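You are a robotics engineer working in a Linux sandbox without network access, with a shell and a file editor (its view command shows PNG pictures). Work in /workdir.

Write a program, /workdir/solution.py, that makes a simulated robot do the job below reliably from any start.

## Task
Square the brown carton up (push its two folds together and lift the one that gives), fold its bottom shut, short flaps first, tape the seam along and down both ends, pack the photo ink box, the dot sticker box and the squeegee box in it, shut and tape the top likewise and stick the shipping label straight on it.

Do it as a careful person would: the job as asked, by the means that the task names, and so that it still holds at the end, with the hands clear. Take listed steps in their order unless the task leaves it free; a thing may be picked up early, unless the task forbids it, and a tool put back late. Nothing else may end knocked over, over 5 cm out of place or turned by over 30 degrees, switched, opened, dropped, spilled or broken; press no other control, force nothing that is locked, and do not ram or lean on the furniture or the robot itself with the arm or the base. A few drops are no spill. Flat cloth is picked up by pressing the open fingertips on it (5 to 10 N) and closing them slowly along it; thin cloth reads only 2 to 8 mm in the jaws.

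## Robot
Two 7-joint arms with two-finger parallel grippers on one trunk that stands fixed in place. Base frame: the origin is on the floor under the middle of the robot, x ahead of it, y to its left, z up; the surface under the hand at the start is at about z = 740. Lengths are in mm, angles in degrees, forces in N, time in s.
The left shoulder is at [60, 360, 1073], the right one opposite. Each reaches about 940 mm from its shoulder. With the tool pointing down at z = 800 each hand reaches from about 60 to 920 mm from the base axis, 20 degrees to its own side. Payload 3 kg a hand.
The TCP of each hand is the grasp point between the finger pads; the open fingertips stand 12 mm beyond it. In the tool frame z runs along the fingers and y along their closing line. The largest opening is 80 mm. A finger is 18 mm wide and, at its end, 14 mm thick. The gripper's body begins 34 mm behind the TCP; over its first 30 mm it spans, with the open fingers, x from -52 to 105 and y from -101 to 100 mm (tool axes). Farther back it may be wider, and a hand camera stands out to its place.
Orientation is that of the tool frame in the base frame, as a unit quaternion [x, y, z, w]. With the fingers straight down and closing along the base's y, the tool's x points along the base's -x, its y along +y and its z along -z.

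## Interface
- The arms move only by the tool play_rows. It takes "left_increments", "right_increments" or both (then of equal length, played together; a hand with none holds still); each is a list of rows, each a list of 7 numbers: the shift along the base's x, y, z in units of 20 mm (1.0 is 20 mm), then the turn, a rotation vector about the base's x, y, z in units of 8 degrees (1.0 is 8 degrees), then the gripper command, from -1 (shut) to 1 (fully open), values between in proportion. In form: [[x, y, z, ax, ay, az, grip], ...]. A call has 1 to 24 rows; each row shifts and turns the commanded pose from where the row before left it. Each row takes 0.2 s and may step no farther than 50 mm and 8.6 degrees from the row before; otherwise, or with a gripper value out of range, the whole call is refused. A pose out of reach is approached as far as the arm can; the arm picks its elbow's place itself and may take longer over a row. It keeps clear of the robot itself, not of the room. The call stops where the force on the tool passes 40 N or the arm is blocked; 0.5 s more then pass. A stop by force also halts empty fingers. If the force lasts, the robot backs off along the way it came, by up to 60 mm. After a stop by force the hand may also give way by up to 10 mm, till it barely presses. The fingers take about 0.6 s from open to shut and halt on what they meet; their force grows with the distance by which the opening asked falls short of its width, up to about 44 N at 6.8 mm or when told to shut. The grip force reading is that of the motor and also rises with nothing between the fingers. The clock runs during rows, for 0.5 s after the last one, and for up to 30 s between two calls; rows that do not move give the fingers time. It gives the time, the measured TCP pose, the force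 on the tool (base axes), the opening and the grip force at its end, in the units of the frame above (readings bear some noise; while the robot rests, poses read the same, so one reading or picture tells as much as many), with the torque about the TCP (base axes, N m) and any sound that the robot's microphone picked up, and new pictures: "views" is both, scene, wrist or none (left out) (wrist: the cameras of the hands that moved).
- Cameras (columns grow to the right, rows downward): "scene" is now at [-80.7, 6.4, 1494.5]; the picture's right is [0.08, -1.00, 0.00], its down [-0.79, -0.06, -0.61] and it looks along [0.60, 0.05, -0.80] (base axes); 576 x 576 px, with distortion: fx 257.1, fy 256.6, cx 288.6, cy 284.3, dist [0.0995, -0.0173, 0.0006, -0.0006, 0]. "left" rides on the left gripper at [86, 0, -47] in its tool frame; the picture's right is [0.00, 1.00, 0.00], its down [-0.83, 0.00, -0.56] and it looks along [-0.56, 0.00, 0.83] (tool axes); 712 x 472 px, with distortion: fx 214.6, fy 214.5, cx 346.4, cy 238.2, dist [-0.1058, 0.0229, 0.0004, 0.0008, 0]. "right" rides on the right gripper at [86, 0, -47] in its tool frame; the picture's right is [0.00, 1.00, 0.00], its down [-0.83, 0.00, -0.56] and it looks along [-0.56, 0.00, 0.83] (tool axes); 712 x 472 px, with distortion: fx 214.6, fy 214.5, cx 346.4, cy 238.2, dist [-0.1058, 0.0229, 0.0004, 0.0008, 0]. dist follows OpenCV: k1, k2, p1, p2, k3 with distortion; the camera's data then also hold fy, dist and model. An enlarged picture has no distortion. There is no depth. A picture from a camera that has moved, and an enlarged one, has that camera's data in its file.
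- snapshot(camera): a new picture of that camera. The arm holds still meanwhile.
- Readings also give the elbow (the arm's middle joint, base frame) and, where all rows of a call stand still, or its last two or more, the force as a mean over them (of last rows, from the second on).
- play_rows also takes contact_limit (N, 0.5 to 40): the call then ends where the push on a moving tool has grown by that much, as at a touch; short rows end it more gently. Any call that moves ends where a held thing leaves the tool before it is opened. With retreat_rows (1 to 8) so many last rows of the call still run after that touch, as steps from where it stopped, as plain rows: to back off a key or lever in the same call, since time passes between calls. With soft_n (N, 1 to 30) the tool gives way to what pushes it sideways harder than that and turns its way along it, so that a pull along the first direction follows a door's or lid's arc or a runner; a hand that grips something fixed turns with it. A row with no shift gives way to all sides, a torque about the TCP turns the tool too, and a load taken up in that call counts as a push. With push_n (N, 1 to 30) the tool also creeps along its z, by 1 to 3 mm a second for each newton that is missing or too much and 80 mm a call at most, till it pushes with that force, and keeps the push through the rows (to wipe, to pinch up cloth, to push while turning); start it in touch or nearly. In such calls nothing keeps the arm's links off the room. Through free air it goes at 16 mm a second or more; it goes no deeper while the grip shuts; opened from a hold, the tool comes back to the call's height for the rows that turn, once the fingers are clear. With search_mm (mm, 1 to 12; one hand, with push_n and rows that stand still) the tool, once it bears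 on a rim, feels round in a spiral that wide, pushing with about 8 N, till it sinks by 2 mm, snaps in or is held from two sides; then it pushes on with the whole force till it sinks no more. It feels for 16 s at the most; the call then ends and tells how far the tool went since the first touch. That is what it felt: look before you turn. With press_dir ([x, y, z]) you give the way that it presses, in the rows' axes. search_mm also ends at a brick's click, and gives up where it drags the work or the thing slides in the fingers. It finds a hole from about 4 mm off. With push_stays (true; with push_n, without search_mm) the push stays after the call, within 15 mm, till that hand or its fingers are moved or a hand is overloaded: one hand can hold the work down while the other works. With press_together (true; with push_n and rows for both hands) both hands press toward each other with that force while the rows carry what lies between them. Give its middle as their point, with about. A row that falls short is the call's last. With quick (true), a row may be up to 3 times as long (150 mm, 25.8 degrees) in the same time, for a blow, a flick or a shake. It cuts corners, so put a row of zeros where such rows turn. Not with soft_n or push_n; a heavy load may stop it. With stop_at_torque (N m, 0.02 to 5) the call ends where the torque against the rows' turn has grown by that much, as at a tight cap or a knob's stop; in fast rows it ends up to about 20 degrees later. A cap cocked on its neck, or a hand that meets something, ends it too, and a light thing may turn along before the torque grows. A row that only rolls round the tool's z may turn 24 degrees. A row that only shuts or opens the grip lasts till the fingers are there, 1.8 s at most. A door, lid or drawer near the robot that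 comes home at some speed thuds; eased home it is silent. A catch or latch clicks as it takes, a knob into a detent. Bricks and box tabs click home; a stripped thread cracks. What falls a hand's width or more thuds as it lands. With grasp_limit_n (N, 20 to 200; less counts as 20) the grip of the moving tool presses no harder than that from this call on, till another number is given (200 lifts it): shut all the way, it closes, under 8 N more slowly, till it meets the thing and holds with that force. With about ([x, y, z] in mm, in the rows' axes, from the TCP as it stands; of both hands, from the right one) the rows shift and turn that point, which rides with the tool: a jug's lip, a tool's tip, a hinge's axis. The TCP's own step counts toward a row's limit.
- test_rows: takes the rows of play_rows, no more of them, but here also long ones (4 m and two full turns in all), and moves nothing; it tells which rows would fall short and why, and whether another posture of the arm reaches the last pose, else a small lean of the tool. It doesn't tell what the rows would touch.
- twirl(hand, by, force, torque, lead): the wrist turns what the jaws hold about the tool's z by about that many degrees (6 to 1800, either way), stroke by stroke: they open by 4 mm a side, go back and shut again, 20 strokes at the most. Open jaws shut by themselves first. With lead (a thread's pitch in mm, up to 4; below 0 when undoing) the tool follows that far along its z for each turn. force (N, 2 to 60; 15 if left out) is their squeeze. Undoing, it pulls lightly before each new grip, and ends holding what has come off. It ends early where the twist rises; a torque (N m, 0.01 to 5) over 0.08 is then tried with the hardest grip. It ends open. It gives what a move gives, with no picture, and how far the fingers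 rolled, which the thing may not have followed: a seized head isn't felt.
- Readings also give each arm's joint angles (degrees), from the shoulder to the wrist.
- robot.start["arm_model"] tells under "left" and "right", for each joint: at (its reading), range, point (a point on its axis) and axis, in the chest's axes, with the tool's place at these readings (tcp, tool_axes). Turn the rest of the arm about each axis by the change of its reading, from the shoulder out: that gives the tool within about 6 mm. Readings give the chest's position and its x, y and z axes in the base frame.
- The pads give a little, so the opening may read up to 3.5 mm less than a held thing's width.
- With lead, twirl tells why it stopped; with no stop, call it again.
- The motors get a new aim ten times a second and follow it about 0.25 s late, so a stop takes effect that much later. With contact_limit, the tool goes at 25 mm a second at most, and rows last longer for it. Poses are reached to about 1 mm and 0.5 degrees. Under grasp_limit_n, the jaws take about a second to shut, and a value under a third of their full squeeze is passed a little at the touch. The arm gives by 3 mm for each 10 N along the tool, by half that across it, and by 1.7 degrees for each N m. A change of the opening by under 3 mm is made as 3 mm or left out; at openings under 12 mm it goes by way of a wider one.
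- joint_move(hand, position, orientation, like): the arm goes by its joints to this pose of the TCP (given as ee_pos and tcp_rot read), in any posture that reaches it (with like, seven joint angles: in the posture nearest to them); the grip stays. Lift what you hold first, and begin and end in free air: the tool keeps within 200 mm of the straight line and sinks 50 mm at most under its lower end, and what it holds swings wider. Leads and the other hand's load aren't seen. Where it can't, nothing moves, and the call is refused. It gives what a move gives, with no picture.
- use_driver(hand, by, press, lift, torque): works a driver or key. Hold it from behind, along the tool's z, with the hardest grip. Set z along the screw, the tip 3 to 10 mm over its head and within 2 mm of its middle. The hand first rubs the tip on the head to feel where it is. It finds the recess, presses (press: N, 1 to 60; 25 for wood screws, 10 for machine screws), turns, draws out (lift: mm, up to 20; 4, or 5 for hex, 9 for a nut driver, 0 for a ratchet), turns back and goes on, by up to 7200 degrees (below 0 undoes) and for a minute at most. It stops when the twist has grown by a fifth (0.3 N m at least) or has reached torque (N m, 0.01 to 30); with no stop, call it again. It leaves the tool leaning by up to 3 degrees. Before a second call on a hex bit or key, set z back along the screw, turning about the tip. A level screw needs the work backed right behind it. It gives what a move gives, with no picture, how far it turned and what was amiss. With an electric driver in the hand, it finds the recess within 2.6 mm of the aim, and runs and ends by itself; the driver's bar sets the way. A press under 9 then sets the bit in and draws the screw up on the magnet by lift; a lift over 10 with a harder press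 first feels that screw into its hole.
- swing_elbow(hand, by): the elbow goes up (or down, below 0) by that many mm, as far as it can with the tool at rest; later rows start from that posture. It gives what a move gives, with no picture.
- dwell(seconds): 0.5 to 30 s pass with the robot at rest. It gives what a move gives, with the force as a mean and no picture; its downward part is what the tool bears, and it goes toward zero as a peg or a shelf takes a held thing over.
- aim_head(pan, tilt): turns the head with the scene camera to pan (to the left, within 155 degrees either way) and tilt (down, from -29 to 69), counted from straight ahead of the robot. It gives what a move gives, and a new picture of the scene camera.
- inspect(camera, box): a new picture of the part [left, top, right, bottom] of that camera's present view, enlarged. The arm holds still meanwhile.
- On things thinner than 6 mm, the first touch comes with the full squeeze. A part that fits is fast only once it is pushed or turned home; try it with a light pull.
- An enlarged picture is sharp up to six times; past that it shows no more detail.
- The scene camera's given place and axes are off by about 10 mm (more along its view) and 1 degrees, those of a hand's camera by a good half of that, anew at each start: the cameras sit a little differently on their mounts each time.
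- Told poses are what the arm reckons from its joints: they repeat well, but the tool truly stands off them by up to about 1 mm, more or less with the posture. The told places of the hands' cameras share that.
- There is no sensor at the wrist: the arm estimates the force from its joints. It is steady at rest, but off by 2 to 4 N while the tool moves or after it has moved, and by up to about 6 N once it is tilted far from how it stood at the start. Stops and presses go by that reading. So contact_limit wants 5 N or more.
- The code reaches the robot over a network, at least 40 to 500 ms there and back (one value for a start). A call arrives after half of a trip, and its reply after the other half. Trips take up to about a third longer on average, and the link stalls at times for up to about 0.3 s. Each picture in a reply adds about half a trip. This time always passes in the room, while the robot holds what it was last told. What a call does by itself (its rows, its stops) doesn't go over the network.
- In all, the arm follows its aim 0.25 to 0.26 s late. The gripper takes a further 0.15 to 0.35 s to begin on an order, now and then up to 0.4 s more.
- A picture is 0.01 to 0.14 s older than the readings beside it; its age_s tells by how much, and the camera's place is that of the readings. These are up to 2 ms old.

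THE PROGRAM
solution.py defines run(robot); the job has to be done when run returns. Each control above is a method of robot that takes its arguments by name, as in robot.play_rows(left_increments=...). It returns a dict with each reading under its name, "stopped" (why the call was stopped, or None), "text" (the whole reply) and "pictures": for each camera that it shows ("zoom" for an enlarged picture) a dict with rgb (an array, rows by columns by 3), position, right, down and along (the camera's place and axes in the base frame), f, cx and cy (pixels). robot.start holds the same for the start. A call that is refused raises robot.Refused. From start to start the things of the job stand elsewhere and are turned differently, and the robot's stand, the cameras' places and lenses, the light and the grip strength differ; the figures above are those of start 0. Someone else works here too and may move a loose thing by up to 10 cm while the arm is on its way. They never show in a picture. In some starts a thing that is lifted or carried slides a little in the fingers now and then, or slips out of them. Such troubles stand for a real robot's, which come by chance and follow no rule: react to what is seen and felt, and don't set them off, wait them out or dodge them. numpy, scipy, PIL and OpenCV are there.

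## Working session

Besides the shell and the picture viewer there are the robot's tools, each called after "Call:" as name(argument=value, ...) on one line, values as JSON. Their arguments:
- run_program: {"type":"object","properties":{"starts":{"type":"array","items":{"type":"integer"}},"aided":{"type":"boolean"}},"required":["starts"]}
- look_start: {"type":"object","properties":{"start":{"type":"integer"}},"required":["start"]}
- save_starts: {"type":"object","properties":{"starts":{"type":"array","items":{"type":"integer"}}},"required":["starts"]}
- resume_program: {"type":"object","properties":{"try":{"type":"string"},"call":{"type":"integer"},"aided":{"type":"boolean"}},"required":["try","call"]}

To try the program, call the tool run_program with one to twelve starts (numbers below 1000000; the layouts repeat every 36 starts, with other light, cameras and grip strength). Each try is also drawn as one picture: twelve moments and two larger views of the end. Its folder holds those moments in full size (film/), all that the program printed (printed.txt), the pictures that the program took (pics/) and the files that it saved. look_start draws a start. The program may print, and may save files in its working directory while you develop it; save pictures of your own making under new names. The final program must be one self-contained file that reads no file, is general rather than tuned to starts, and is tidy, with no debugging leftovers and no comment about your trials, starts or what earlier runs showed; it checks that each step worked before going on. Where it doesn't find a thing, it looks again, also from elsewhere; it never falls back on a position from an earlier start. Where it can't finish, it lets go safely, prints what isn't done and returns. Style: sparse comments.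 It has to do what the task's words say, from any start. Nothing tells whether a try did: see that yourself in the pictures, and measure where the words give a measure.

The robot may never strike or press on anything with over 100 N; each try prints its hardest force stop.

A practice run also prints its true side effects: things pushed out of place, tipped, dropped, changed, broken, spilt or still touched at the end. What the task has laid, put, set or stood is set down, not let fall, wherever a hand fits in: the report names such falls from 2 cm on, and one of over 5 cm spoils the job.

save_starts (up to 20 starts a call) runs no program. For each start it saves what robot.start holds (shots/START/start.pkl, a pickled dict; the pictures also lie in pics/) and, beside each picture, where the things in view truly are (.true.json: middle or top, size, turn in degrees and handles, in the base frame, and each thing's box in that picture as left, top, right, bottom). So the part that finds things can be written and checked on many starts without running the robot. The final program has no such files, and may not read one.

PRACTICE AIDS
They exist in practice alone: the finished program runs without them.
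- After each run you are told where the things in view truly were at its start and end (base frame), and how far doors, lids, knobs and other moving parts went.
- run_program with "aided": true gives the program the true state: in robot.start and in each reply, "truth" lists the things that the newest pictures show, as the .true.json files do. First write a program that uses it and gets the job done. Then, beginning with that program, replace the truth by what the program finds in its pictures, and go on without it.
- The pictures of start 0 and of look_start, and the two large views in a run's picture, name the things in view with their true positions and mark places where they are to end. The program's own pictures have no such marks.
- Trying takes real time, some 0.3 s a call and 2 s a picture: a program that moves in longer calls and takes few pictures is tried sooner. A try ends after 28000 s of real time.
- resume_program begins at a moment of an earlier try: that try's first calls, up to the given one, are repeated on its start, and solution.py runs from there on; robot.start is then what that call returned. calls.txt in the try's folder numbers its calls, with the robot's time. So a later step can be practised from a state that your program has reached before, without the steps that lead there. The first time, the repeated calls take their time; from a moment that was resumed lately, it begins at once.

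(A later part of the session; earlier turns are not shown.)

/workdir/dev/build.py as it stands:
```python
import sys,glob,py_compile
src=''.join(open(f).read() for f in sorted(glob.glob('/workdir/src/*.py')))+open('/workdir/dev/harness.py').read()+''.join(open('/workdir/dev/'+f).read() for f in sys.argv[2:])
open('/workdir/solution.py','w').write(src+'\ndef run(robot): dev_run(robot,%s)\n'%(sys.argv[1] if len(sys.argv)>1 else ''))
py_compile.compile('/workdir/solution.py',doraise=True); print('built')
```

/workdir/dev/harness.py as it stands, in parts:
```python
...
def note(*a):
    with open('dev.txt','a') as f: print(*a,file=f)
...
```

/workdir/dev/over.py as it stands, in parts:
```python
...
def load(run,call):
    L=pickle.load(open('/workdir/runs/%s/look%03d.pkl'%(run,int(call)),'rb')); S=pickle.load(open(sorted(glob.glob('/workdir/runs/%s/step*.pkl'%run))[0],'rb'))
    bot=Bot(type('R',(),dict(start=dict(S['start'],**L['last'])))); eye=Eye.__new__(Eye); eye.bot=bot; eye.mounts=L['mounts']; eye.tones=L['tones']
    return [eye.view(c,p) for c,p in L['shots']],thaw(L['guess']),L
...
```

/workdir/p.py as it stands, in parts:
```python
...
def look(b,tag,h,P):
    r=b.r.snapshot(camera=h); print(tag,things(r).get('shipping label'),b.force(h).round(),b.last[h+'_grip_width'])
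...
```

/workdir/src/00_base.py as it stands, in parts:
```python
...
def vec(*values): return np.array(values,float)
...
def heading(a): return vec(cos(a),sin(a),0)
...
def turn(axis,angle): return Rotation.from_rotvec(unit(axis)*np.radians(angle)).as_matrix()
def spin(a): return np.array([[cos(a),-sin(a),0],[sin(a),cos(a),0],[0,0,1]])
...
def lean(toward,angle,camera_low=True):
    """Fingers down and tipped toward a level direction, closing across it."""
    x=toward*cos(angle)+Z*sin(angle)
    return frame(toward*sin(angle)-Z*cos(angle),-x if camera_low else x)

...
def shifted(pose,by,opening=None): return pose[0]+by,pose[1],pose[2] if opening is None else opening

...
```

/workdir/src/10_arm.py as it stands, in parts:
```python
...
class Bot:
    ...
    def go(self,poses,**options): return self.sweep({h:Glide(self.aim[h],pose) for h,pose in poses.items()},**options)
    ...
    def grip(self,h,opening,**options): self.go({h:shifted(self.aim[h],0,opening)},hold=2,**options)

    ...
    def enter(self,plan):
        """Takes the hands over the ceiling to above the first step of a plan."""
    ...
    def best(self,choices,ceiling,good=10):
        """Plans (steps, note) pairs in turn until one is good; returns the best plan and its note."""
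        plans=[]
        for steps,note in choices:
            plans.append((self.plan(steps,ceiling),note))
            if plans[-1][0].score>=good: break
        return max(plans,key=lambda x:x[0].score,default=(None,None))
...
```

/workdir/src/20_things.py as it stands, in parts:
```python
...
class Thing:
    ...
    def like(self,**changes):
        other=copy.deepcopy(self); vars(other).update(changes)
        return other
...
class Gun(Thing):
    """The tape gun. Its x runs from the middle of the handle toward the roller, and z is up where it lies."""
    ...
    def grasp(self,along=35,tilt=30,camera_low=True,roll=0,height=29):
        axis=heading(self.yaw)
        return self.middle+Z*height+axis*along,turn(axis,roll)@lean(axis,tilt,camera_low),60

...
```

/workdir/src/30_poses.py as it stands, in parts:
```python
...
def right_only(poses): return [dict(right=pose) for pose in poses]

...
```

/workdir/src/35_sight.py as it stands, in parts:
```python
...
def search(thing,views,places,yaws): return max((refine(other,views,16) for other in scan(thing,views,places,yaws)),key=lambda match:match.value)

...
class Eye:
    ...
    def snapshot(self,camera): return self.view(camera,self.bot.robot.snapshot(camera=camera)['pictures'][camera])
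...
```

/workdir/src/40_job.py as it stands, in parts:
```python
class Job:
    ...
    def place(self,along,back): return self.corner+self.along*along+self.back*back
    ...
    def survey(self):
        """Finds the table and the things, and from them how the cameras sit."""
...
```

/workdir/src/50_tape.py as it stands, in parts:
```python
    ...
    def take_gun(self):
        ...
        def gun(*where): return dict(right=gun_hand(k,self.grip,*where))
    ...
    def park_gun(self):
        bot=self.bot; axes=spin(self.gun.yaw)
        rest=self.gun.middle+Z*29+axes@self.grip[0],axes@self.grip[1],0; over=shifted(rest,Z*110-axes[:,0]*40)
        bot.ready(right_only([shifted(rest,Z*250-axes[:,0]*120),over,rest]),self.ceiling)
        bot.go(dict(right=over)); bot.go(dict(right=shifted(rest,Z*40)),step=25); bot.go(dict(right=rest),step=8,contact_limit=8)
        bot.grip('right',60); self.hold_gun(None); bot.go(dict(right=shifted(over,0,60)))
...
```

View /workdir/runs/074_start111/film.png

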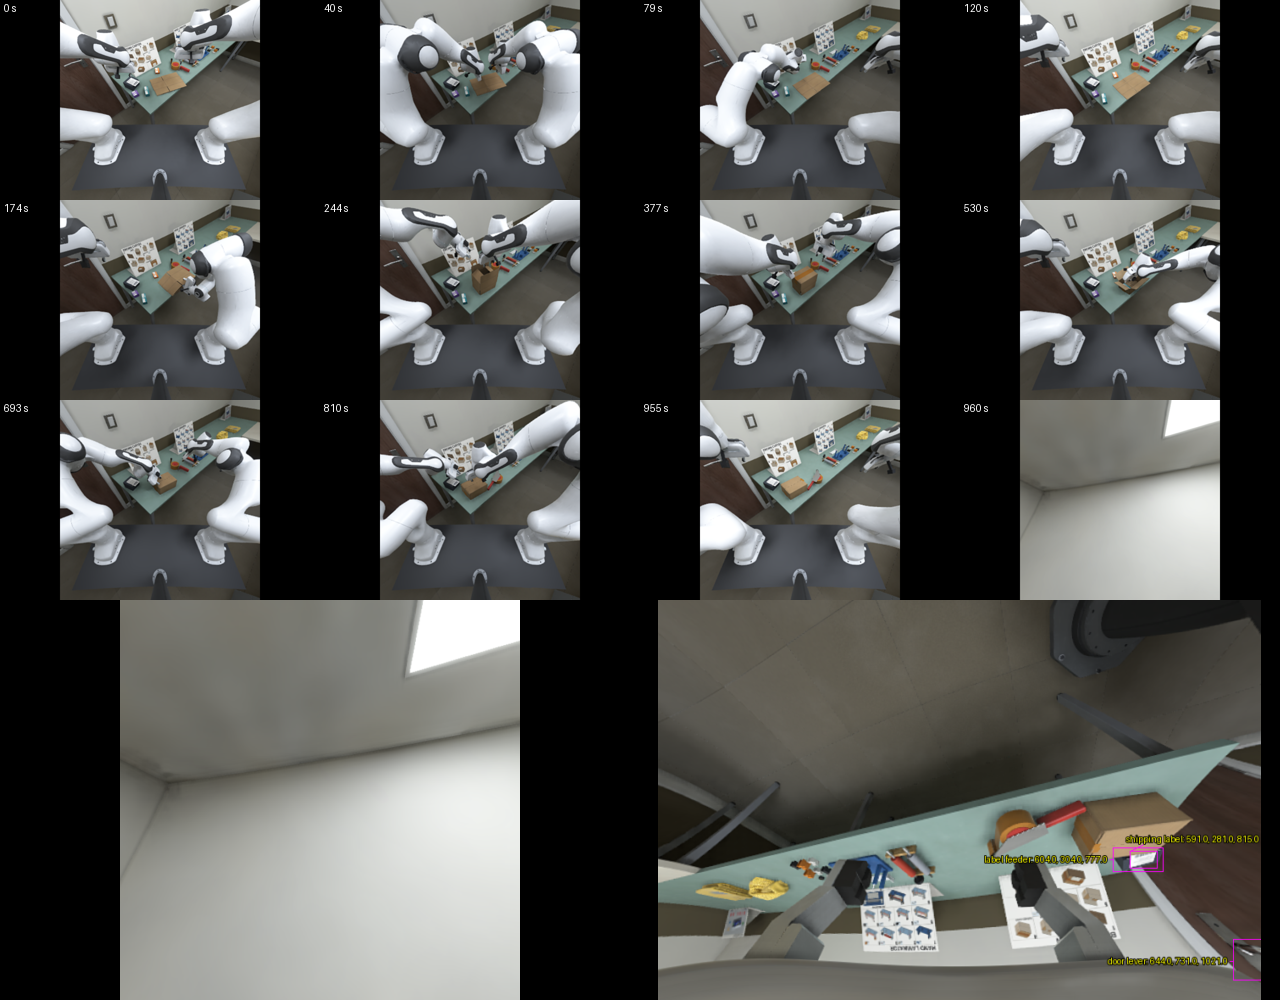

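```bash
cd /workdir; cat > dev/log.sh <<'E'
#!/bin/sh
# log.sh run from to
awk -v a=$2 -v b=$3 '$1 ~ /^[0-9]+$/ {n=$1} n>=a && n<=b' /workdir/runs/$1/dev.txt | sed 's/ q\[[^]]*\]//g; s/, /,/g; s/ play / /' | cut -c1-${4:-170}
E
chmod +x dev/log.sh; dev/log.sh 074_start111 418 441; grep -h "grip" runs/074_*/dev.txt | cut -c1-100; for s in 111 112 114 115 118 119 120 121 123; do python3 -c "
import pickle,glob,re
f=[l for l in open('/workdir/runs/074_start$s/dev.txt') if l.startswith('== take_gun')][0]; n=int(re.search(r'call (\d+)',f).group(1))
print($s,pickle.load(open('/workdir/runs/074_start$s/step%03d.pkl'%n,'rb'))['last']['right_grip_force'],end='; ')"; done
```

```text
418 t694 take_gun:976 r[887,-292,911] e[1.4,1.0,-0.6] F[0,-1,0] M[0.05,-0.04,0.25] w59.4  
   look 421 tape gun [870.7,-307.7] yaw48.6 moved [-1,1] -1 | 277/0 sure no truth
422 t696 take_gun:976 r[886,-291,829] e[1.7,1.5,-0.1] F[0,-2,0] M[0.13,-0.08,0.29] w59.4  
   look 425 tape gun [870.6,-307.4] yaw48.5 moved [0,0] 0 | 234/0 sure err[0.9,-0.1] -0.5 tilt0
426 t699 take_gun:977 r[895,-280,798] e[1.2,1.7,-1.1] F[0,-3,2] M[0.19,-0.07,0.25] w59.4  
427 t701 take_gun:977 r[895,-281,769] e[1.4,0.4,0.3] F[0,-2,4] M[-0.09,0.08,0.29] w59.4  
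428 t703 take_gun:977 r[895,-279,769] e[1.4,2.2,-0.2] F[-1,-2,1] M[0.17,-0.06,0.36] w22.1  
429 t706 take_gun:979 r[896,-280,798] e[1.7,1.4,-1.0] F[2,-2,-3] M[-0.1,0.17,0.16] w22.1  
430 t709 take_gun:979 r[816,-370,1048] e[1.4,0.9,-0.6] F[0,-2,-4] M[-0.14,0.16,0.3] w22.1  
== take_gun call 430 real 1364 upr [601.6,-43.8] yaw-56.8 sk92 [90,90,90,89]
   plan 20 ('left','right') l:-20 r:j20
431 join t714 tape:999 r[706,-203,1120] e[0.2,-0.5,-0.2] F[3,-2,-3] M[-0.1,0.21,0.49] w22.1  
432 join t715 tape:999 r[705,-203,1120] e[-0.5,-0.4,-0.1] F[1,-1,-4] M[-0.02,0.02,0.31] w22.1  
433 t717 tape:999 r[706,-202,1065] e[0.4,1.1,-0.3] F[1,-3,-3] M[-0.04,0.16,0.38] w22.1  
   grip [38.8,0.0,0.1] turn -10.5 true handle [2.3,0.1,-0.9] centre [95.5,17.7,-2.0]
437 t719 tape:1002 r[705,-201,1061] e[-0.4,1.3,-0.1] F[0,-1,-3] M[0.01,0.13,0.24] w22.1  
438 t721 tape:1002 r[697,-190,987] e[0.1,0.6,0.5] F[1,-1,-2] M[-0.13,0.17,0.24] w22.1  
439 t724 roll:994 r[683,-168,1045] e[1.1,-0.7,0.4] F[3,-6,-2] M[-0.37,-0.3,0.25] w24.4 rip,rip 
440 t726 roll:994 r[654,-123,1056] e[0.7,0.3,1.6] F[2,-4,2] M[-0.22,-0.16,0.39] w23.7  
441 t728 tape:1008 r[655,-124,1053] e[1.1,-0.5,1.1] F[2,-6,1] M[-0.64,-0.25,0.46] w23.9  
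   grip [36.4, 0.0, 1.1] turn -11.6 true handle [0.2, 0.3, -0.4] centre [93.9, 16.8, -1.4]
   grip [38.8, 0.0, 0.1] turn -10.5 true handle [2.3, 0.1, -0.9] centre [95.5, 17.7, -2.0]
   grip [35.5, 0.0, -0.3] turn -11.4 true handle [0.4, -0.3, -1.4] centre [93.7, 16.4, -1.7]
   grip [35.6, 0.0, -1.5] turn -8.8 true handle [0.2, -0.4, -1.5] centre [94.1, 16.2, -2.5]
   grip [37.1, 0.0, -2.9] turn 0.2 true handle [2.6, 0.0, -2.1] centre [96.1, 17.7, -2.2]
   grip [36.4, 0.0, -3.2] turn 0.2 true handle [2.6, 0.4, -1.7] centre [96.2, 17.4, -2.6]
   grip [37.6, 0.0, -0.8] turn -1.1 true handle [0.6, -0.2, -1.3] centre [94.2, 17.3, -2.2]
   grip [37.9, 0.0, -0.2] turn -0.1 true handle [1.7, 0.4, -1.9] centre [95.2, 18.0, -2.5]
   grip [36.5, 0.0, 0.5] turn 0.5 true handle [0.7, -0.3, 0.7] centre [94.2, 16.7, -0.3]
   grip [37.1, 0.0, -1.5] turn 0.1 true handle [0.7, -0.5, 0.5] centre [94.2, 17.1, -0.6]
   grip [31.2, 0.0, -2.9] turn -3.5 true handle [0.9, 0.3, -2.6] centre [93.5, 17.3, -2.6]
   grip [32.5, 0.0, -1.1] turn -0.2 true handle [-0.5, -0.6, -2.4] centre [93.0, 17.2, -3.0]
   grip [35.9, 0.0, -2.7] turn -1.3 true handle [1.0, -0.2, -3.4] centre [94.4, 16.9, -3.2]
   grip [37.0, 0.0, -2.6] turn -0.1 true handle [1.9, -0.1, -3.8] centre [95.3, 17.0, -3.2]
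   grip [34.9, 0.0, -4.2] turn -0.8 true handle [1.0, 1.8, -1.9] centre [94.6, 18.8, -2.6]
   grip [35.3, 0.0, -3.1] turn -1.3 true handle [1.3, 1.1, -2.1] centre [94.9, 18.0, -2.7]
111 21.5; 112 28.1; 114 21.7; 115 45.1; 118 37.4; 119 32.8; 120 34.4; 121 36.4; 123 32.0; 
```

```bash
cd /workdir; grep -h "grip \[" runs/074_start11[14]/dev.txt | cut -c1-50; for s in 111 114; do echo "--- $s"; grep -A22 "grip \[" runs/074_start$s/dev.txt | grep "roll\|tape:10[01]\|grip" | grep -v " l\[" | sed 's/ q\[[^]]*\]//g; s/, /,/g; s/ play t[0-9]* / /' | cut -c1-120; done; grep -h "shares" runs/074_start114/dev.txt | tr '\n' ' '
```

```text
   grip [36.4, 0.0, 1.1] turn -11.6 true handle [0
   grip [38.8, 0.0, 0.1] turn -10.5 true handle [2
   grip [35.5, 0.0, -0.3] turn -11.4 true handle [
   grip [35.6, 0.0, -1.5] turn -8.8 true handle [0
--- 111
   grip [36.4,0.0,1.1] turn -11.6 true handle [0.2,0.3,-0.4] centre [93.9,16.8,-1.4]
198 tape:1002 r[714,-189,1138] e[-0.7,0.7,0.5] F[1,-1,-3] M[0.01,0.09,0.26] w22.1  
199 tape:1002 r[705,-178,1063] e[-0.6,0.1,0.4] F[-2,-1,-4] M[-0.11,-0.14,0.14] w22.1  
200 roll:994 r[688,-158,1122] e[-0.1,-0.6,0.9] F[2,-4,-2] M[-0.29,-0.38,0.18] w24.6 rip,rip 
201 roll:994 r[654,-115,1134] e[-0.4,0.7,3.2] F[1,-3,7] M[0.22,0.15,0.24] w22.1 rip 
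202 tape:1008 r[653,-115,1134] e[-0.7,0.7,4.3] F[1,-2,6] M[0.33,0.08,0.26] w22.1  
203 tape:1008 r[653,-115,1134] e[-1.2,0.8,5.6] F[2,-3,10] M[0.31,0.1,0.28] w22.1  
204 roll:994 r[616,-69,1134] e[-0.4,0.5,6.0] F[1,-2,14] M[-0.35,-0.03,0.15] w22.1 rip 
208 roll:994 r[514,57,1130] e[0.8,0.2,1.2] F[1,0,-2] M[0.2,0.4,0.28] w22.1 rip,rip,rip 
209 tape:1013 r[416,177,1028] e[-0.1,2.2,0.2] F[-5,4,-3] M[0.48,0.56,-0.01] w23.9 rip 
210 roll:994 r[417,176,985] e[-0.1,2.2,-0.3] F[-4,3,-2] M[0.74,0.65,0.37] w25.4 rip 
211 tape:1015 r[413,181,1007] e[1.5,-0.1,-0.0] F[-1,-1,-3] M[0.16,0.26,0.17] w25.2  
212 tape:1015 r[417,174,1089] e[0.3,-0.2,-0.7] F[1,-2,-3] M[0.13,0.23,0.29] w23.1 snap 
213 tape:1015 r[476,103,1188] e[0.9,-0.1,-0.5] F[0,-1,-4] M[0.05,-0.02,0.24] w22.1  
214 tape:1015 r[605,-55,1208] e[0.6,0.0,-0.3] F[-1,-2,-3] M[0.08,-0.01,0.13] w22.1  
   grip [38.8,0.0,0.1] turn -10.5 true handle [2.3,0.1,-0.9] centre [95.5,17.7,-2.0]
437 tape:1002 r[705,-201,1061] e[-0.4,1.3,-0.1] F[0,-1,-3] M[0.01,0.13,0.24] w22.1  
438 tape:1002 r[697,-190,987] e[0.1,0.6,0.5] F[1,-1,-2] M[-0.13,0.17,0.24] w22.1  
439 roll:994 r[683,-168,1045] e[1.1,-0.7,0.4] F[3,-6,-2] M[-0.37,-0.3,0.25] w24.4 rip,rip 
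440 roll:994 r[654,-123,1056] e[0.7,0.3,1.6] F[2,-4,2] M[-0.22,-0.16,0.39] w23.7  
441 tape:1008 r[655,-124,1053] e[1.1,-0.5,1.1] F[2,-6,1] M[-0.64,-0.25,0.46] w23.9  
442 tape:1008 r[654,-124,1050] e[0.3,-0.6,1.1] F[2,-6,0] M[-0.6,-0.28,0.42] w23.9  
443 tape:1008 r[656,-125,1046] e[1.4,-0.8,0.5] F[3,-5,0] M[-0.75,-0.35,0.41] w24.1 rip 
444 tape:1008 r[655,-126,1042] e[1.0,-0.9,-0.3] F[3,-5,-2] M[-0.68,-0.39,0.4] w24.4  
445 roll:994 r[623,-75,1043] e[1.7,-0.7,0.4] F[6,-7,0] M[-0.9,-0.66,0.58] w30.7 rip 
449 roll:994 r[534,61,1042] e[1.4,-0.4,-0.2] F[2,-3,-2] M[0.14,0.2,0.32] w22.1  
450 tape:1013 r[455,183,948] e[0.7,1.0,-0.4] F[0,-1,-4] M[0.31,0.19,0.32] w22.1 snap 
451 roll:994 r[459,184,929] e[4.5,3.0,22.7] F[1,-3,2] M[0.49,0.66,0.43] w22.1  stopped in row 7 (right hand): the force 
--- 114
   grip [35.5,0.0,-0.3] turn -11.4 true handle [0.4,-0.3,-1.4] centre [93.7,16.4,-1.7]
189 tape:1002 r[763,-255,1139] e[-0.2,0.4,0.2] F[-1,0,-4] M[0.36,0.14,-0.09] w22.0  
190 tape:1002 r[754,-243,1064] e[-0.8,0.6,0.5] F[-1,0,-3] M[0.34,0.04,-0.19] w22.0  
191 roll:994 r[739,-222,1124] e[-0.1,-0.7,1.7] F[2,-3,-2] M[-0.43,-0.22,-0.11] w24.1 rip,rip 
192 roll:994 r[707,-176,1135] e[-0.8,1.1,3.2] F[0,-1,6] M[0.45,0.08,-0.23] w22.0  
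193 tape:1008 r[707,-177,1135] e[-0.7,1.2,4.9] F[0,-1,7] M[0.42,0.08,-0.29] w22.0  
194 tape:1008 r[707,-177,1135] e[-1.0,1.4,6.2] F[0,-1,9] M[0.43,0.12,-0.25] w22.0  
195 tape:1008 r[706,-176,1135] e[-1.6,1.7,6.8] F[0,0,12] M[0.34,0.19,-0.22] w22.0  
196 roll:994 r[672,-129,1135] e[-1.2,0.6,6.8] F[-1,-1,13] M[-0.08,-0.01,-0.26] w22.0 rip,rip 
200 roll:994 r[577,3,1134] e[-0.8,-0.3,5.3] F[0,-2,12] M[-0.18,-0.33,-0.01] w22.0 rip,rip,rip 
201 tape:1013 r[488,130,1028] e[-1.9,2.9,0.6] F[-4,4,-3] M[0.77,0.61,-0.58] w24.1 rip 
202 roll:994 r[488,130,986] e[-2.7,3.3,0.1] F[-5,5,-1] M[1.13,0.83,-0.19] w24.9 rip 
203 tape:1015 r[485,134,1007] e[0.0,0.5,0.1] F[-1,0,-4] M[0.46,0.03,-0.39] w24.9  
204 tape:1015 r[490,128,1090] e[0.2,0.6,0.1] F[-1,0,-4] M[0.41,-0.06,-0.27] w22.9  
205 tape:1015 r[543,53,1188] e[0.2,0.3,0.1] F[-1,0,-5] M[0.45,-0.05,-0.04] w22.0 snap 
206 tape:1015 r[662,-114,1208] e[0.1,0.3,-0.1] F[-1,0,-4] M[0.41,-0.06,-0.14] w22.0  
   grip [35.6,0.0,-1.5] turn -8.8 true handle [0.2,-0.4,-1.5] centre [94.1,16.2,-2.5]
430 tape:1002 r[776,-273,1065] e[0.0,0.0,-0.1] F[0,0,-5] M[0.16,0.0,-0.13] w22.0  
431 tape:1002 r[768,-261,990] e[0.2,0.2,0.0] F[-1,-1,-5] M[0.34,-0.07,-0.37] w22.0  
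432 roll:994 r[752,-240,1049] e[0.9,-0.7,1.0] F[1,-3,-3] M[-0.18,-0.25,-0.11] w24.4 rip,rip 
433 roll:994 r[720,-196,1060] e[0.4,-0.1,2.8] F[-1,-2,4] M[0.3,0.06,-0.05] w22.0 rip 
434 tape:1008 r[719,-196,1060] e[-0.6,0.5,4.2] F[-1,-1,8] M[0.23,-0.03,-0.21] w22.0  
435 roll:994 r[684,-148,1060] e[-0.1,0.2,4.3] F[2,-1,9] M[-0.15,-0.28,-0.07] w22.0 rip 
439 roll:994 r[586,-16,1056] e[-0.4,0.2,-0.4] F[0,-1,-3] M[0.27,0.11,-0.07] w22.0 rip,rip,rip 
440 tape:1013 r[493,110,955] e[-2.5,3.2,0.7] F[-3,4,-1] M[0.9,0.68,-0.19] w23.5 rip 
441 roll:994 r[493,109,913] e[-2.5,3.2,1.0] F[-3,5,-2] M[1.02,0.96,-0.34] w24.9 rip,snap,rip 
442 tape:1015 r[491,115,935] e[0.1,1.7,0.4] F[1,2,-4] M[0.39,0.25,-0.46] w24.9  
443 tape:1015 r[495,107,1017] e[-0.5,0.9,-0.1] F[-1,1,-5] M[0.3,-0.08,-0.41] w23.2 snap 
444 tape:1015 r[550,34,1116] e[-0.7,1.6,0.3] F[-1,0,-4] M[0.13,-0.03,-0.16] w22.0  
445 tape:1015 r[672,-132,1136] e[-0.7,1.1,-0.0] F[0,1,-4] M[0.13,0.17,-0.19] w22.0  
   shares [1.0, 0.93, 1.0]    shares [1.0, 1.0, 1.0]    shares [1.0, 1.0, 0.93]    shares [1.0]    shares [1.0, 1.0]    shares [1.0, 1.0, 1.0]    shares [1.0, 1.0, 1.0]    shares [1.0, 1.0, 0.93]    shares [1.0]    shares [1.0, 1.0] 
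```

```bash
cd /workdir; dev/log.sh 074_start112 160 178 200; dev/log.sh 074_start119 205 216 200; cat dev/show.py | head -30; python3 -c "
import json
for s in (111,112): print({k:v for k,v in json.load(open('/workdir/runs/074_start%d/end.json'%s)).items() if 'gun' in k})"
```

```text
160 t242 take_gun:976 r[876,-442,829] e[0.0,0.8,0.3] F[0,-2,-4] M[0.19,-0.03,0.2] w60.3  
   look 163 tape gun [861.5,-457.2] yaw48.9 moved [-1,1] -1 | 205/0 sure err[-1.1,1.1] -1.1 tilt0
164 t244 take_gun:977 r[885,-430,800] e[0.2,0.7,1.2] F[-1,-2,-3] M[0.21,-0.04,0.13] w60.3  
165 t246 take_gun:977 r[884,-430,770] e[0.0,0.3,0.6] F[-3,-2,-3] M[0.41,-0.54,0.04] w60.3  
166 t248 take_gun:977 r[885,-431,771] e[0.1,0.2,1.6] F[-4,-4,2] M[0.56,-0.15,0.02] w22.0  
167 t251 take_gun:979 r[884,-430,800] e[0.0,0.5,0.6] F[-2,-1,-9] M[-0.06,-0.19,-0.12] w22.0  
168 t254 take_gun:979 r[806,-520,1049] e[0.0,0.9,0.2] F[-2,-2,-7] M[-0.15,-0.15,-0.06] w22.0  
== take_gun call 168 real 519 inv [599.7,-180.0] yaw-61.9 sk88 [90,90,91,90]
   plan 12 ('left','right') l:-19 r:j12
168 joint_move REFUSED it found no way there; nothing moved
169 join t258 tape:999 r[776,-394,1188] e[-0.7,-0.3,0.0] F[-1,-2,-8] M[0.59,0.3,0.15] w22.0  
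170 join t262 tape:999 r[689,-348,1193] e[-0.4,-0.3,0.6] F[-2,-3,-6] M[0.28,0.0,0.03] w22.0  
170 joint_move REFUSED it found no way there; nothing moved
171 join t268 tape:999 r[668,-357,1279] e[-0.2,0.2,0.6] F[-3,-2,-8] M[-0.02,0.2,0.06] w22.0  
172 join t273 tape:999 r[688,-348,1193] e[-0.8,-0.0,0.1] F[-2,-3,-6] M[0.15,0.17,0.1] w22.0  
173 t275 tape:999 r[690,-347,1139] e[0.9,0.4,-0.2] F[-3,-2,-4] M[0.31,-0.3,0.16] w0.0 thud stopped in row 3 (right hand): the held thing left the tool; the commanded pose is now the measured one
   TROUBLE 173 tape stopped in row 3 (right hand): the held thing left the tool; the commanded pose is now the measured one
174 t277 let_go:1277 l[593,-86,985] e[1.1,0.4,5.4] F[3,1,-1] M[-0.31,-0.11,-0.21] w70.2  
   plan 20 ('left','right') l:j22 r:g21
175 t279 tour:827 l[594,-87,1009] e[1.7,-0.4,5.5] F[1,3,-1] M[-0.46,-0.1,0.0] w70.2 r[690,-347,1139] e[0.1,0.0,-0.1] F[-4,-1,-4] M[0.28,-0.39,0.0] w0.0  
176 join t281 tour:827 l[592,-87,1003] e[0.2,-0.2,-0.4] F[2,2,0] M[-0.23,-0.17,-0.15] w70.2  
177 join t284 tour:827 l[420,390,1160] e[0.4,0.1,0.2] F[1,1,2] M[-0.19,0.01,-0.05] w70.2  
178 t290 tour:827 r[482,-518,1060] e[2.0,1.8,-0.1] F[0,-1,-1] M[0.31,-0.02,-0.24] w79.9  
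205 t289 tape:1015 r[581,-253,1208] e[0.5,-0.6,0.0] F[-1,0,-5] M[0.07,-0.1,0.23] w22.0  
206 t290 tape:1016 l[616,-170,959] e[-0.5,0.2,0.2] F[0,0,-2] M[0.03,0.03,-0.18] w0.0  
207 t292 tape:1016 l[562,-52,1033] e[-0.5,0.1,-0.3] F[1,0,-2] M[-0.09,0.15,-0.21] w0.0  
== tape call 207 real 651 inv [574.1,-237.8] yaw-65.3 sk87 [90,90,90,90]
   plan 20 ('left','right') l:-25 r:j22
208 join t296 park_gun:1020 r[580,-252,1208] e[-0.1,0.2,-0.1] F[0,-1,-4] M[0.11,0.11,0.25] w22.0  
209 join t300 park_gun:1020 r[784,-596,1020] e[-0.5,-0.5,0.2] F[0,0,-4] M[-0.33,0.09,0.17] w22.0  
210 t301 park_gun:1020 r[785,-596,1019] e[-0.1,-0.1,-0.7] F[-1,0,-3] M[-0.41,0.01,0.04] w22.0  
211 t303 park_gun:1021 r[837,-534,878] e[0.4,0.3,-1.0] F[-1,0,-2] M[-0.54,0.19,0.13] w22.0  
212 t304 park_gun:1021 r[862,-505,812] e[-1.1,-0.5,2.3] F[0,-2,2] M[-0.08,0.07,0.23] w0.0  stopped in row 5 (right hand): the held thing left the tool; the commanded pose is now the measured one
   TROUBLE 212 park_gun stopped in row 5 (right hand): the held thing left the tool; the commanded pose is now the measured one
213 t306 let_go:1277 r[842,-528,874] e[-0.0,0.1,0.4] F[0,0,-1] M[-0.12,-0.05,0.02] w0.0  
   plan 19 ('left','right') l:j22 r:g19
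214 t309 tour:827 l[562,-52,1034] e[-0.8,0.1,-0.2] F[1,0,-2] M[-0.08,0.1,-0.09] w0.0 r[843,-527,984] e[0.4,0.2,0.0] F[1,0,-1] M[-0.08,0.01,0.16] w0.0  
215 join t313 tour:827 l[420,390,1160] e[-0.1,0.1,0.2] F[2,-3,-2] M[0.54,0.01,-0.02] w0.0  
216 t316 tour:827 r[479,-520,1060] e[-0.7,-0.2,-0.2] F[2,-1,1] M[0.09,0.2,0.07] w80.0  
import sys,pickle,cv2,numpy as np
# show.py run:call[:index] ... -> pics/m.png
tiles=[]
for a in sys.argv[1:]:
    run,call,*idx=a.split(':'); L=pickle.load(open('/workdir/runs/%s/look%03d.pkl'%(run,int(call)),'rb'))
    for i in ([int(x) for x in idx[0]] if idx else range(len(L['shots']))):
        c,p=L['shots'][i]; im=p['rgb'][...,::-1].copy(); im=cv2.resize(im,(int(im.shape[1]*472/im.shape[0]),472))
        cv2.putText(im,'%s %s %s %s'%(run[-3:],call,L['tag'],c),(4,16),0,0.5,(0,0,255),1); tiles.append(im)
rows=[[]]
for t in tiles:
    if sum(x.shape[1] for x in rows[-1])+t.shape[1]>1950: rows.append([])
    rows[-1].append(t)
W=max(sum(x.shape[1] for x in r) for r in rows)
cv2.imwrite('/workdir/pics/m.png',np.vstack([np.pad(np.hstack(r),((0,0),(0,W-sum(x.shape[1] for x in r)),(0,0))) for r in rows]))
{}
{'red tape gun': {'name': 'red tape gun', 'centre': [834.0, -583.0, 789.0], 'size': [307.0, 125.0, 58.0], 'yaw': 121.0, 'tilt': 90, 'foot_top_z': [676.0, 903.0], 'handles': [[882.0, -664.0, 772.0]]}}
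```

```bash
cd /workdir; ls runs/074_start112/look*.pkl | tail -22 | tr '\n' ' ' | sed 's/runs.074_start112.//g'; python3 dev/show.py 074_start112:182:01 074_start112:199:0 074_start112:195:0 2>&1 | tail -1; grep -n "tour" runs/074_start112/dev.txt | head -0
```

```text
look159.pkl look163.pkl look184.pkl look187.pkl look191.pkl look195.pkl look199.pkl look206.pkl look209.pkl look213.pkl look217.pkl look221.pkl look229.pkl look232.pkl look236.pkl look240.pkl look244.pkl look251.pkl look254.pkl look258.pkl look262.pkl look266.pkl FileNotFoundError: [Errno 2] No such file or directory: '/workdir/runs/074_start112/look182.pkl'
```

View /workdir/pics/m.png

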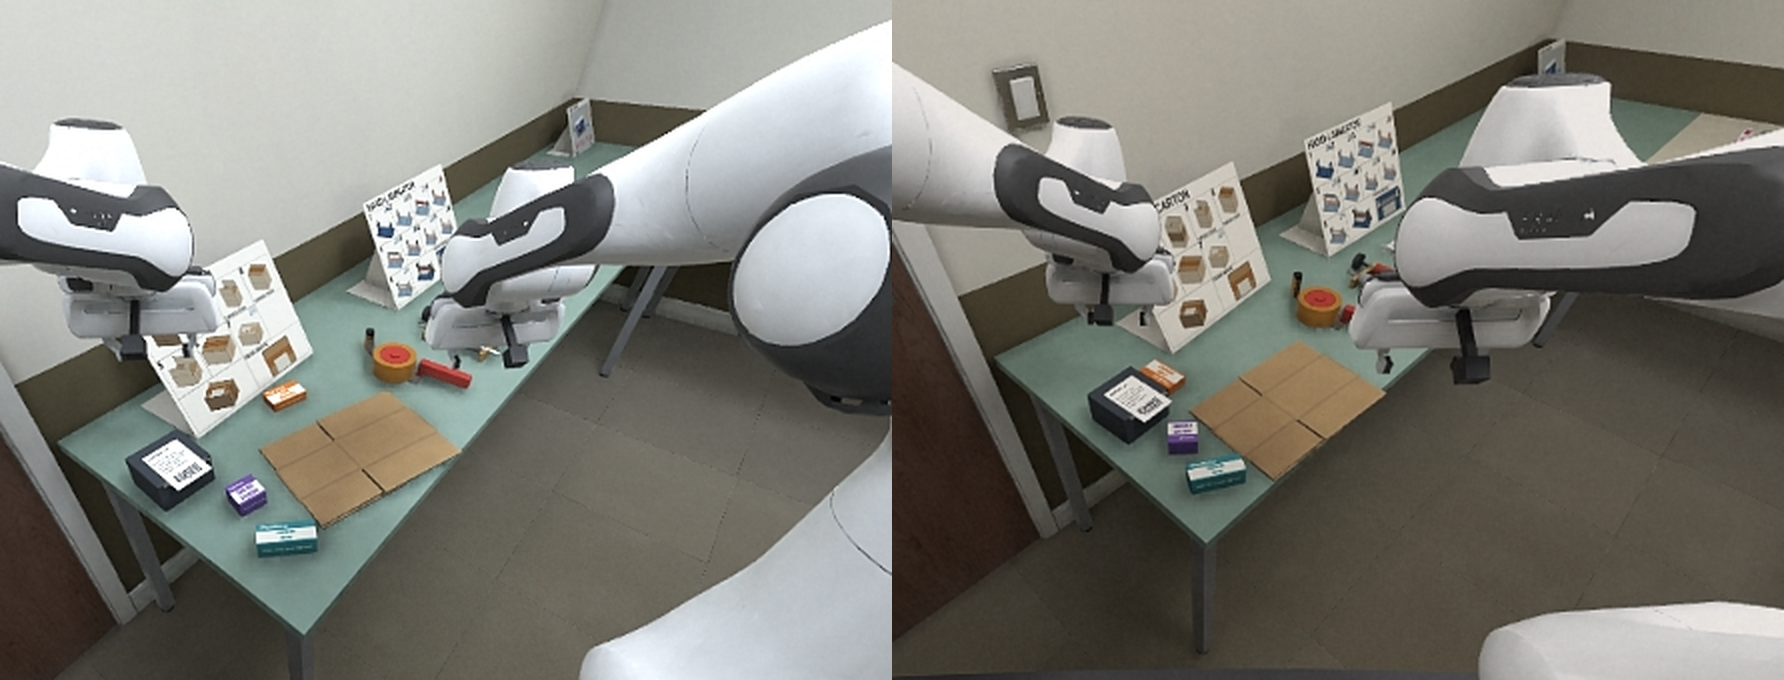

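```bash
cd /workdir; python3 dev/show.py 074_start112:184:13 074_start112:199:0 2>&1 | tail -1
```

```text
(no output)
```

View /workdir/pics/m.png

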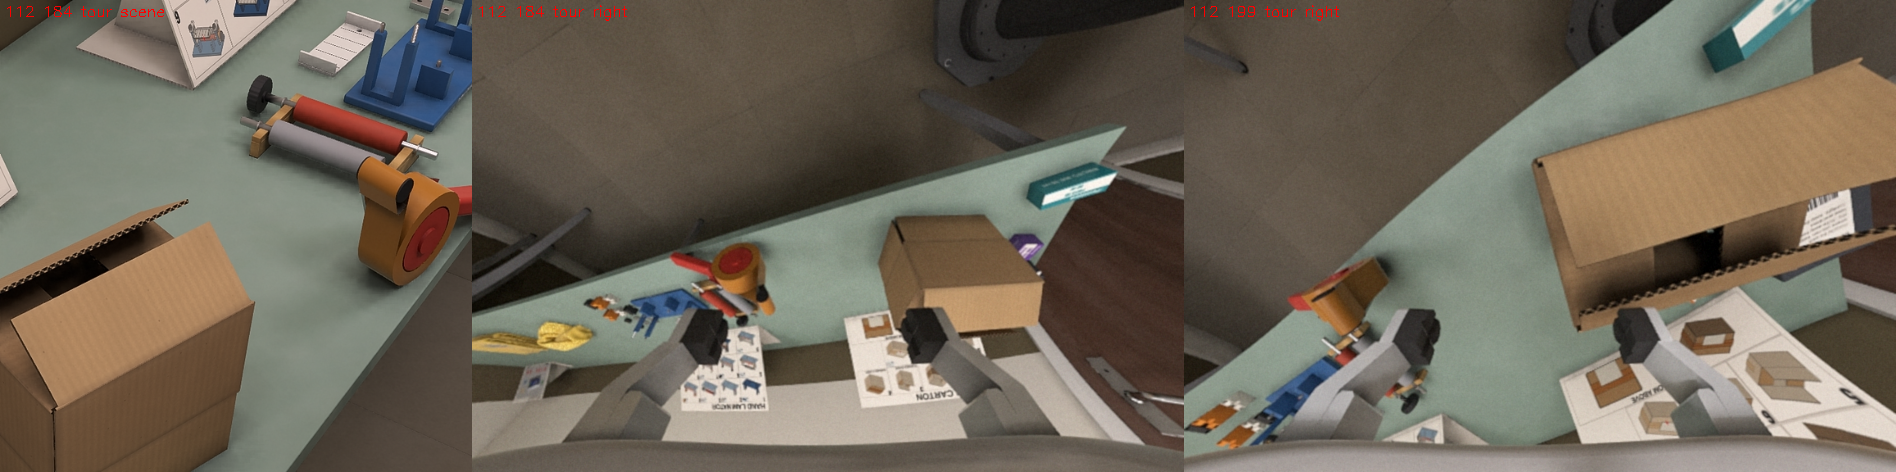

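```bash
cd /workdir; python3 - <<'E'
import pickle,cv2,numpy as np,glob
def get(run,n,i): return pickle.load(open('runs/%s/look%03d.pkl'%(run,n),'rb'))['shots'][i][1]['rgb'][...,::-1]
print([f[-7:-4] for f in sorted(glob.glob('runs/074_start111/look5*.pkl'))],[f[-7:-4] for f in sorted(glob.glob('runs/069_start107/look*.pkl'))][-12:])
a=get('074_start112',159,0); b=get('074_start112',159,2); c=get('074_start111',sorted(int(f[-7:-4]) for f in glob.glob('runs/074_start111/look5*.pkl'))[-5],1); d=get('074_start111',436,0)
H=620; ims=[cv2.resize(x,(int(x.shape[1]*H/x.shape[0]),H),interpolation=cv2.INTER_CUBIC) for x in (a,c,d)]
cv2.imwrite('pics/m.png',np.hstack(ims))
E
```

```text
['501', '504', '512', '515', '518', '521', '524', '530', '533', '536', '540', '543', '549', '552', '555', '558', '561'] ['510', '515', '522', '525', '534', '539', '548', '555', '562', '567', '574', '577']
```

View /workdir/pics/m.png

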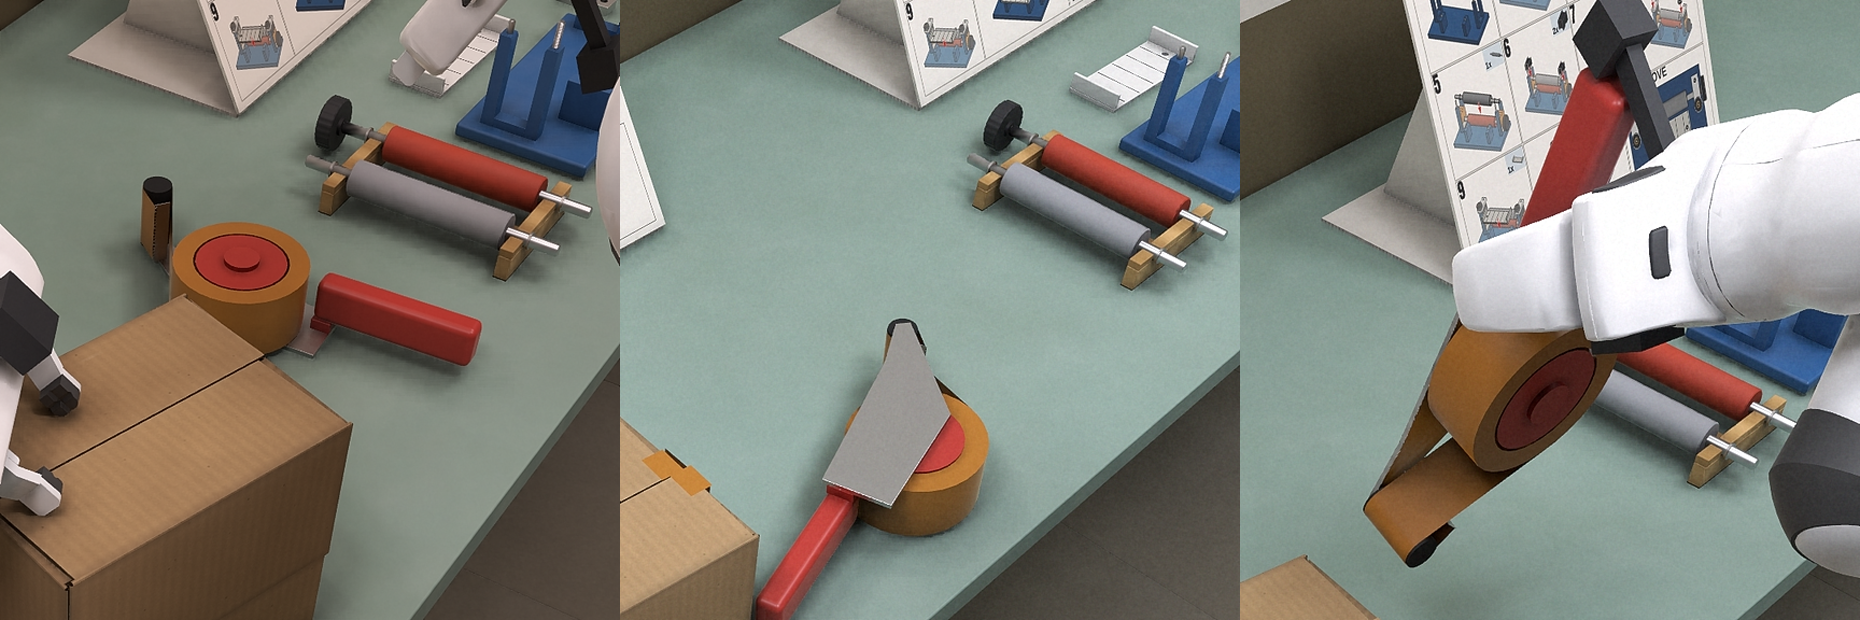

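```bash
cd /workdir; export OMP_NUM_THREADS=1 OPENBLAS_NUM_THREADS=1; cat > dev/x_gun.py <<'E'
def truly(job,tag):
    r=job.bot.robot; r.fresh={}
    for c in ('scene','right'): r.snapshot(camera=c)
    t=r.fresh.get('red tape gun'); note('   TRUE',tag,t and (t['centre'],t['yaw'],t['tilt'],t['handles'])); return t
def f(job):
    bot=job.bot; job.survey(); gun=job.gun
    job.take_gun(); home=gun.like()
    gun.middle,gun.yaw=job.place(700,150),130; job.park_gun(); job.look(gun); truly(job,'turned')
    def R(p): return dict(right=p)
    def attempt(tag,fn):
        try: fn()
        except Trouble as t: note('   FAILED',tag,t); bot.grip('right',60); bot.go(R(shifted(bot.aim['right'],Z*100)))
        job.look(gun)
    def pinch(point,angle,z,opening):
        p=gun.middle+spin(gun.yaw)@point+Z*z; g=p,lean(heading(gun.yaw+angle),0,False),opening
        plans=[(right_only([shifted(x,Z*80),x]),x) for x in (g,(g[0],g[1]@spin(180),opening))]
        plan,g=bot.best(plans,job.ceiling); bot.enter(plan); bot.go(R(shifted(g,Z*40))); bot.go(R(g),step=10,contact_limit=10); bot.grip('right',0); return shifted(bot.aim['right'],0,0)
    def roller():
        g=pinch(Gun.ROLLER,-25,45,44); truly(job,'roller pinched')
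        bot.go(R(shifted(g,-job.back*70)),step=8); truly(job,'towed across')
        bot.go(R(shifted(g,-job.back*70+Z*40)),step=8); truly(job,'lifted 40')
        bot.go(R(shifted(g,-job.back*70)),step=8); bot.go(R(shifted(g,-job.back*30-job.along*40)),step=8); truly(job,'towed back')
        bot.grip('right',44); bot.go(R(shifted(bot.aim['right'],Z*100)))
    attempt('roller',roller)
    def boss():
        g=pinch(vec(130,26.6,0),0,54+12,60); truly(job,'boss pinched')
        bot.go(R(shifted(g,Z*30)),step=8); truly(job,'boss lifted'); bot.go(R(g),step=8); bot.grip('right',60); bot.go(R(shifted(g,Z*100,60)))
    attempt('boss',boss)
    def hang():
        g=gun.grasp(-30,0,False); g2=g[0],g[1]@spin(180),60
        plan,g=bot.best([(right_only([shifted(x,Z*80),x,shifted(x,Z*290+heading(gun.yaw)*100)]),x) for x in (g,g2)],job.ceiling); bot.enter(plan)
        bot.go(R(shifted(g,Z*40))); bot.go(R(g),step=10,contact_limit=10); bot.grip('right',0,grasp_limit_n=20); g=shifted(g,0,0)
        for z,x in ((60,5),(150,40),(230,80),(310,100)): bot.go(R(shifted(g,Z*z+heading(gun.yaw)*x)),step=15); truly(job,'hang %d'%z)
        top=bot.aim['right']
        for a in (-30,30,0): bot.go(R((top[0],turn(heading(gun.yaw-90),a)@top[1],0))); truly(job,'swing %d'%a)
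        for z,x in ((230,80),(150,40),(60,5),(0,0)): bot.go(R(shifted(g,Z*z+heading(gun.yaw)*x)),step=12); truly(job,'lay %d'%z)
        bot.grip('right',60,grasp_limit_n=200); bot.go(R(shifted(g,Z*100,60)))
    attempt('hang',hang)
E
python3 dev/build.py "only=f" x_gun.py
```

```text
built
```

Call:
run_program(starts=[1], aided=true)

```text
start 1: the program ran to its end; ended at 69 s after 36 calls; force stops 0; side effects: order gun is still touched; picture: runs/075_start1/film.png
truly, at the start (base frame, mm): brown carton middle [562.0, -244.0, 742.0], turned -45.0 degrees; photo ink box middle [346.0, -192.0, 761.0], turned -134.0 degrees; brown carton inside top [531.0, -275.0, 818.0], turned -45.0 degrees; dot sticker box middle [436.0, -50.0, 759.0], turned -100.0 degrees; squeegee box middle [716.0, -85.0, 752.0], turned 94.0 degrees; shipping label middle [548.0, 11.0, 815.0], turned -45.0 degrees; label feeder middle [566.0, 29.0, 777.0], turned -45.0 degrees; brown carton back bottom flap middle [605.0, -413.0, 751.0], turned to 0.0 degrees (shut 90.0, open 0.0); brown carton front bottom flap middle [499.0, -307.0, 742.0], turned to 0.0 degrees (shut 90.0, open 0.0); brown carton left bottom flap middle [481.0, -283.0, 748.0], turned to 0.0 degrees (shut 90.0, open 0.0); brown carton left top flap middle [601.0, -163.0, 748.0], turned to 0.0 degrees (shut 90.0, open 0.0); brown carton back wall middle [668.0, -350.0, 751.0], turned to 178.0 degrees (shut 90.0, open 0.0); brown carton front top flap middle [625.0, -181.0, 742.0], turned to 0.0 degrees (shut 90.0, open 0.0); light switch rocker middle [872.0, 165.0, 1193.0], turned to 7.0 degrees (shut -7.0, open 7.0); brown carton left wall middle [541.0, -223.0, 748.0], turned to 2.0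 degrees (shut 90.0, open 0.0); carton leaflet middle [915.0, -40.0, 873.0], turned -45.0 degrees
truly, at the end (base frame, mm): brown carton middle [562.0, -244.0, 742.0], turned -45.0 degrees; photo ink box middle [346.0, -192.0, 761.0], turned -134.0 degrees; brown carton inside top [531.0, -275.0, 818.0], turned -45.0 degrees; dot sticker box middle [436.0, -50.0, 759.0], turned -100.0 degrees; squeegee box middle [716.0, -85.0, 752.0], turned 94.0 degrees; shipping label middle [548.0, 11.0, 815.0], turned -45.0 degrees; red tape gun middle [796.0, -570.0, 1047.0], turned 49.0 degrees; door lever middle [609.0, 483.0, 1021.0], turned to -0.0 degrees (shut 0.0, open 40.0); door middle [404.0, 687.0, 999.0], turned to 0.0 degrees (shut 0.0, open 100.0); grey pressure roller middle [984.0, -637.0, 765.0], turned 45.0 degrees; roller cradle middle [1008.0, -661.0, 753.0], turned 45.0 degrees; brown carton right bottom flap middle [629.0, -431.0, 744.0], turned to -0.0 degrees (shut 90.0, open 0.0); red drive roller middle [1037.0, -678.0, 765.0], turned 45.0 degrees; brown carton back bottom flap middle [605.0, -413.0, 751.0], turned to 0.0 degrees (shut 90.0, open 0.0); brown carton back wall middle [668.0, -350.0, 751.0], turned to 178.0 degrees (shut 90.0, open 0.0)
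truly, parts that move: brown carton back bottom flap turns from 90 (shut) to 0 (open) degrees: 0 at the start, 0 to 0 on the way, 0 at the end; brown carton front bottom flap turns from 90 (shut) to 0 (open) degrees: 0 at the start, 0 to 0 on the way, 0 at the end; brown carton left bottom flap turns from 90 (shut) to 0 (open) degrees: 0 at the start, 0 to 0 on the way, 0 at the end; brown carton left top flap turns from 90 (shut) to 0 (open) degrees: 0 at the start, 0 to 0 on the way, 0 at the end; brown carton back wall turns from 90 (shut) to 0 (open) degrees: 178 at the start, 178 to 178 on the way, 178 at the end; brown carton front top flap turns from 90 (shut) to 0 (open) degrees: 0 at the start, 0 to 0 on the way, 0 at the end; light switch rocker turns from -7 (shut) to 7 (open) degrees: 7 at the start, 7 to 7 on the way, 7 at the end; brown carton left wall turns from 90 (shut) to 0 (open) degrees: 2 at the start, 2 to 2 on the way, 2 at the end
[34 park_gun] CRASH Trouble('no posture fits the move') [('f', 1477), ('g', 1446), ('park_gun', 1020), ('ready', 333), ('approach', 332), ('loud', 1429), ('enter', 299)]
t 64.7 real 111
```

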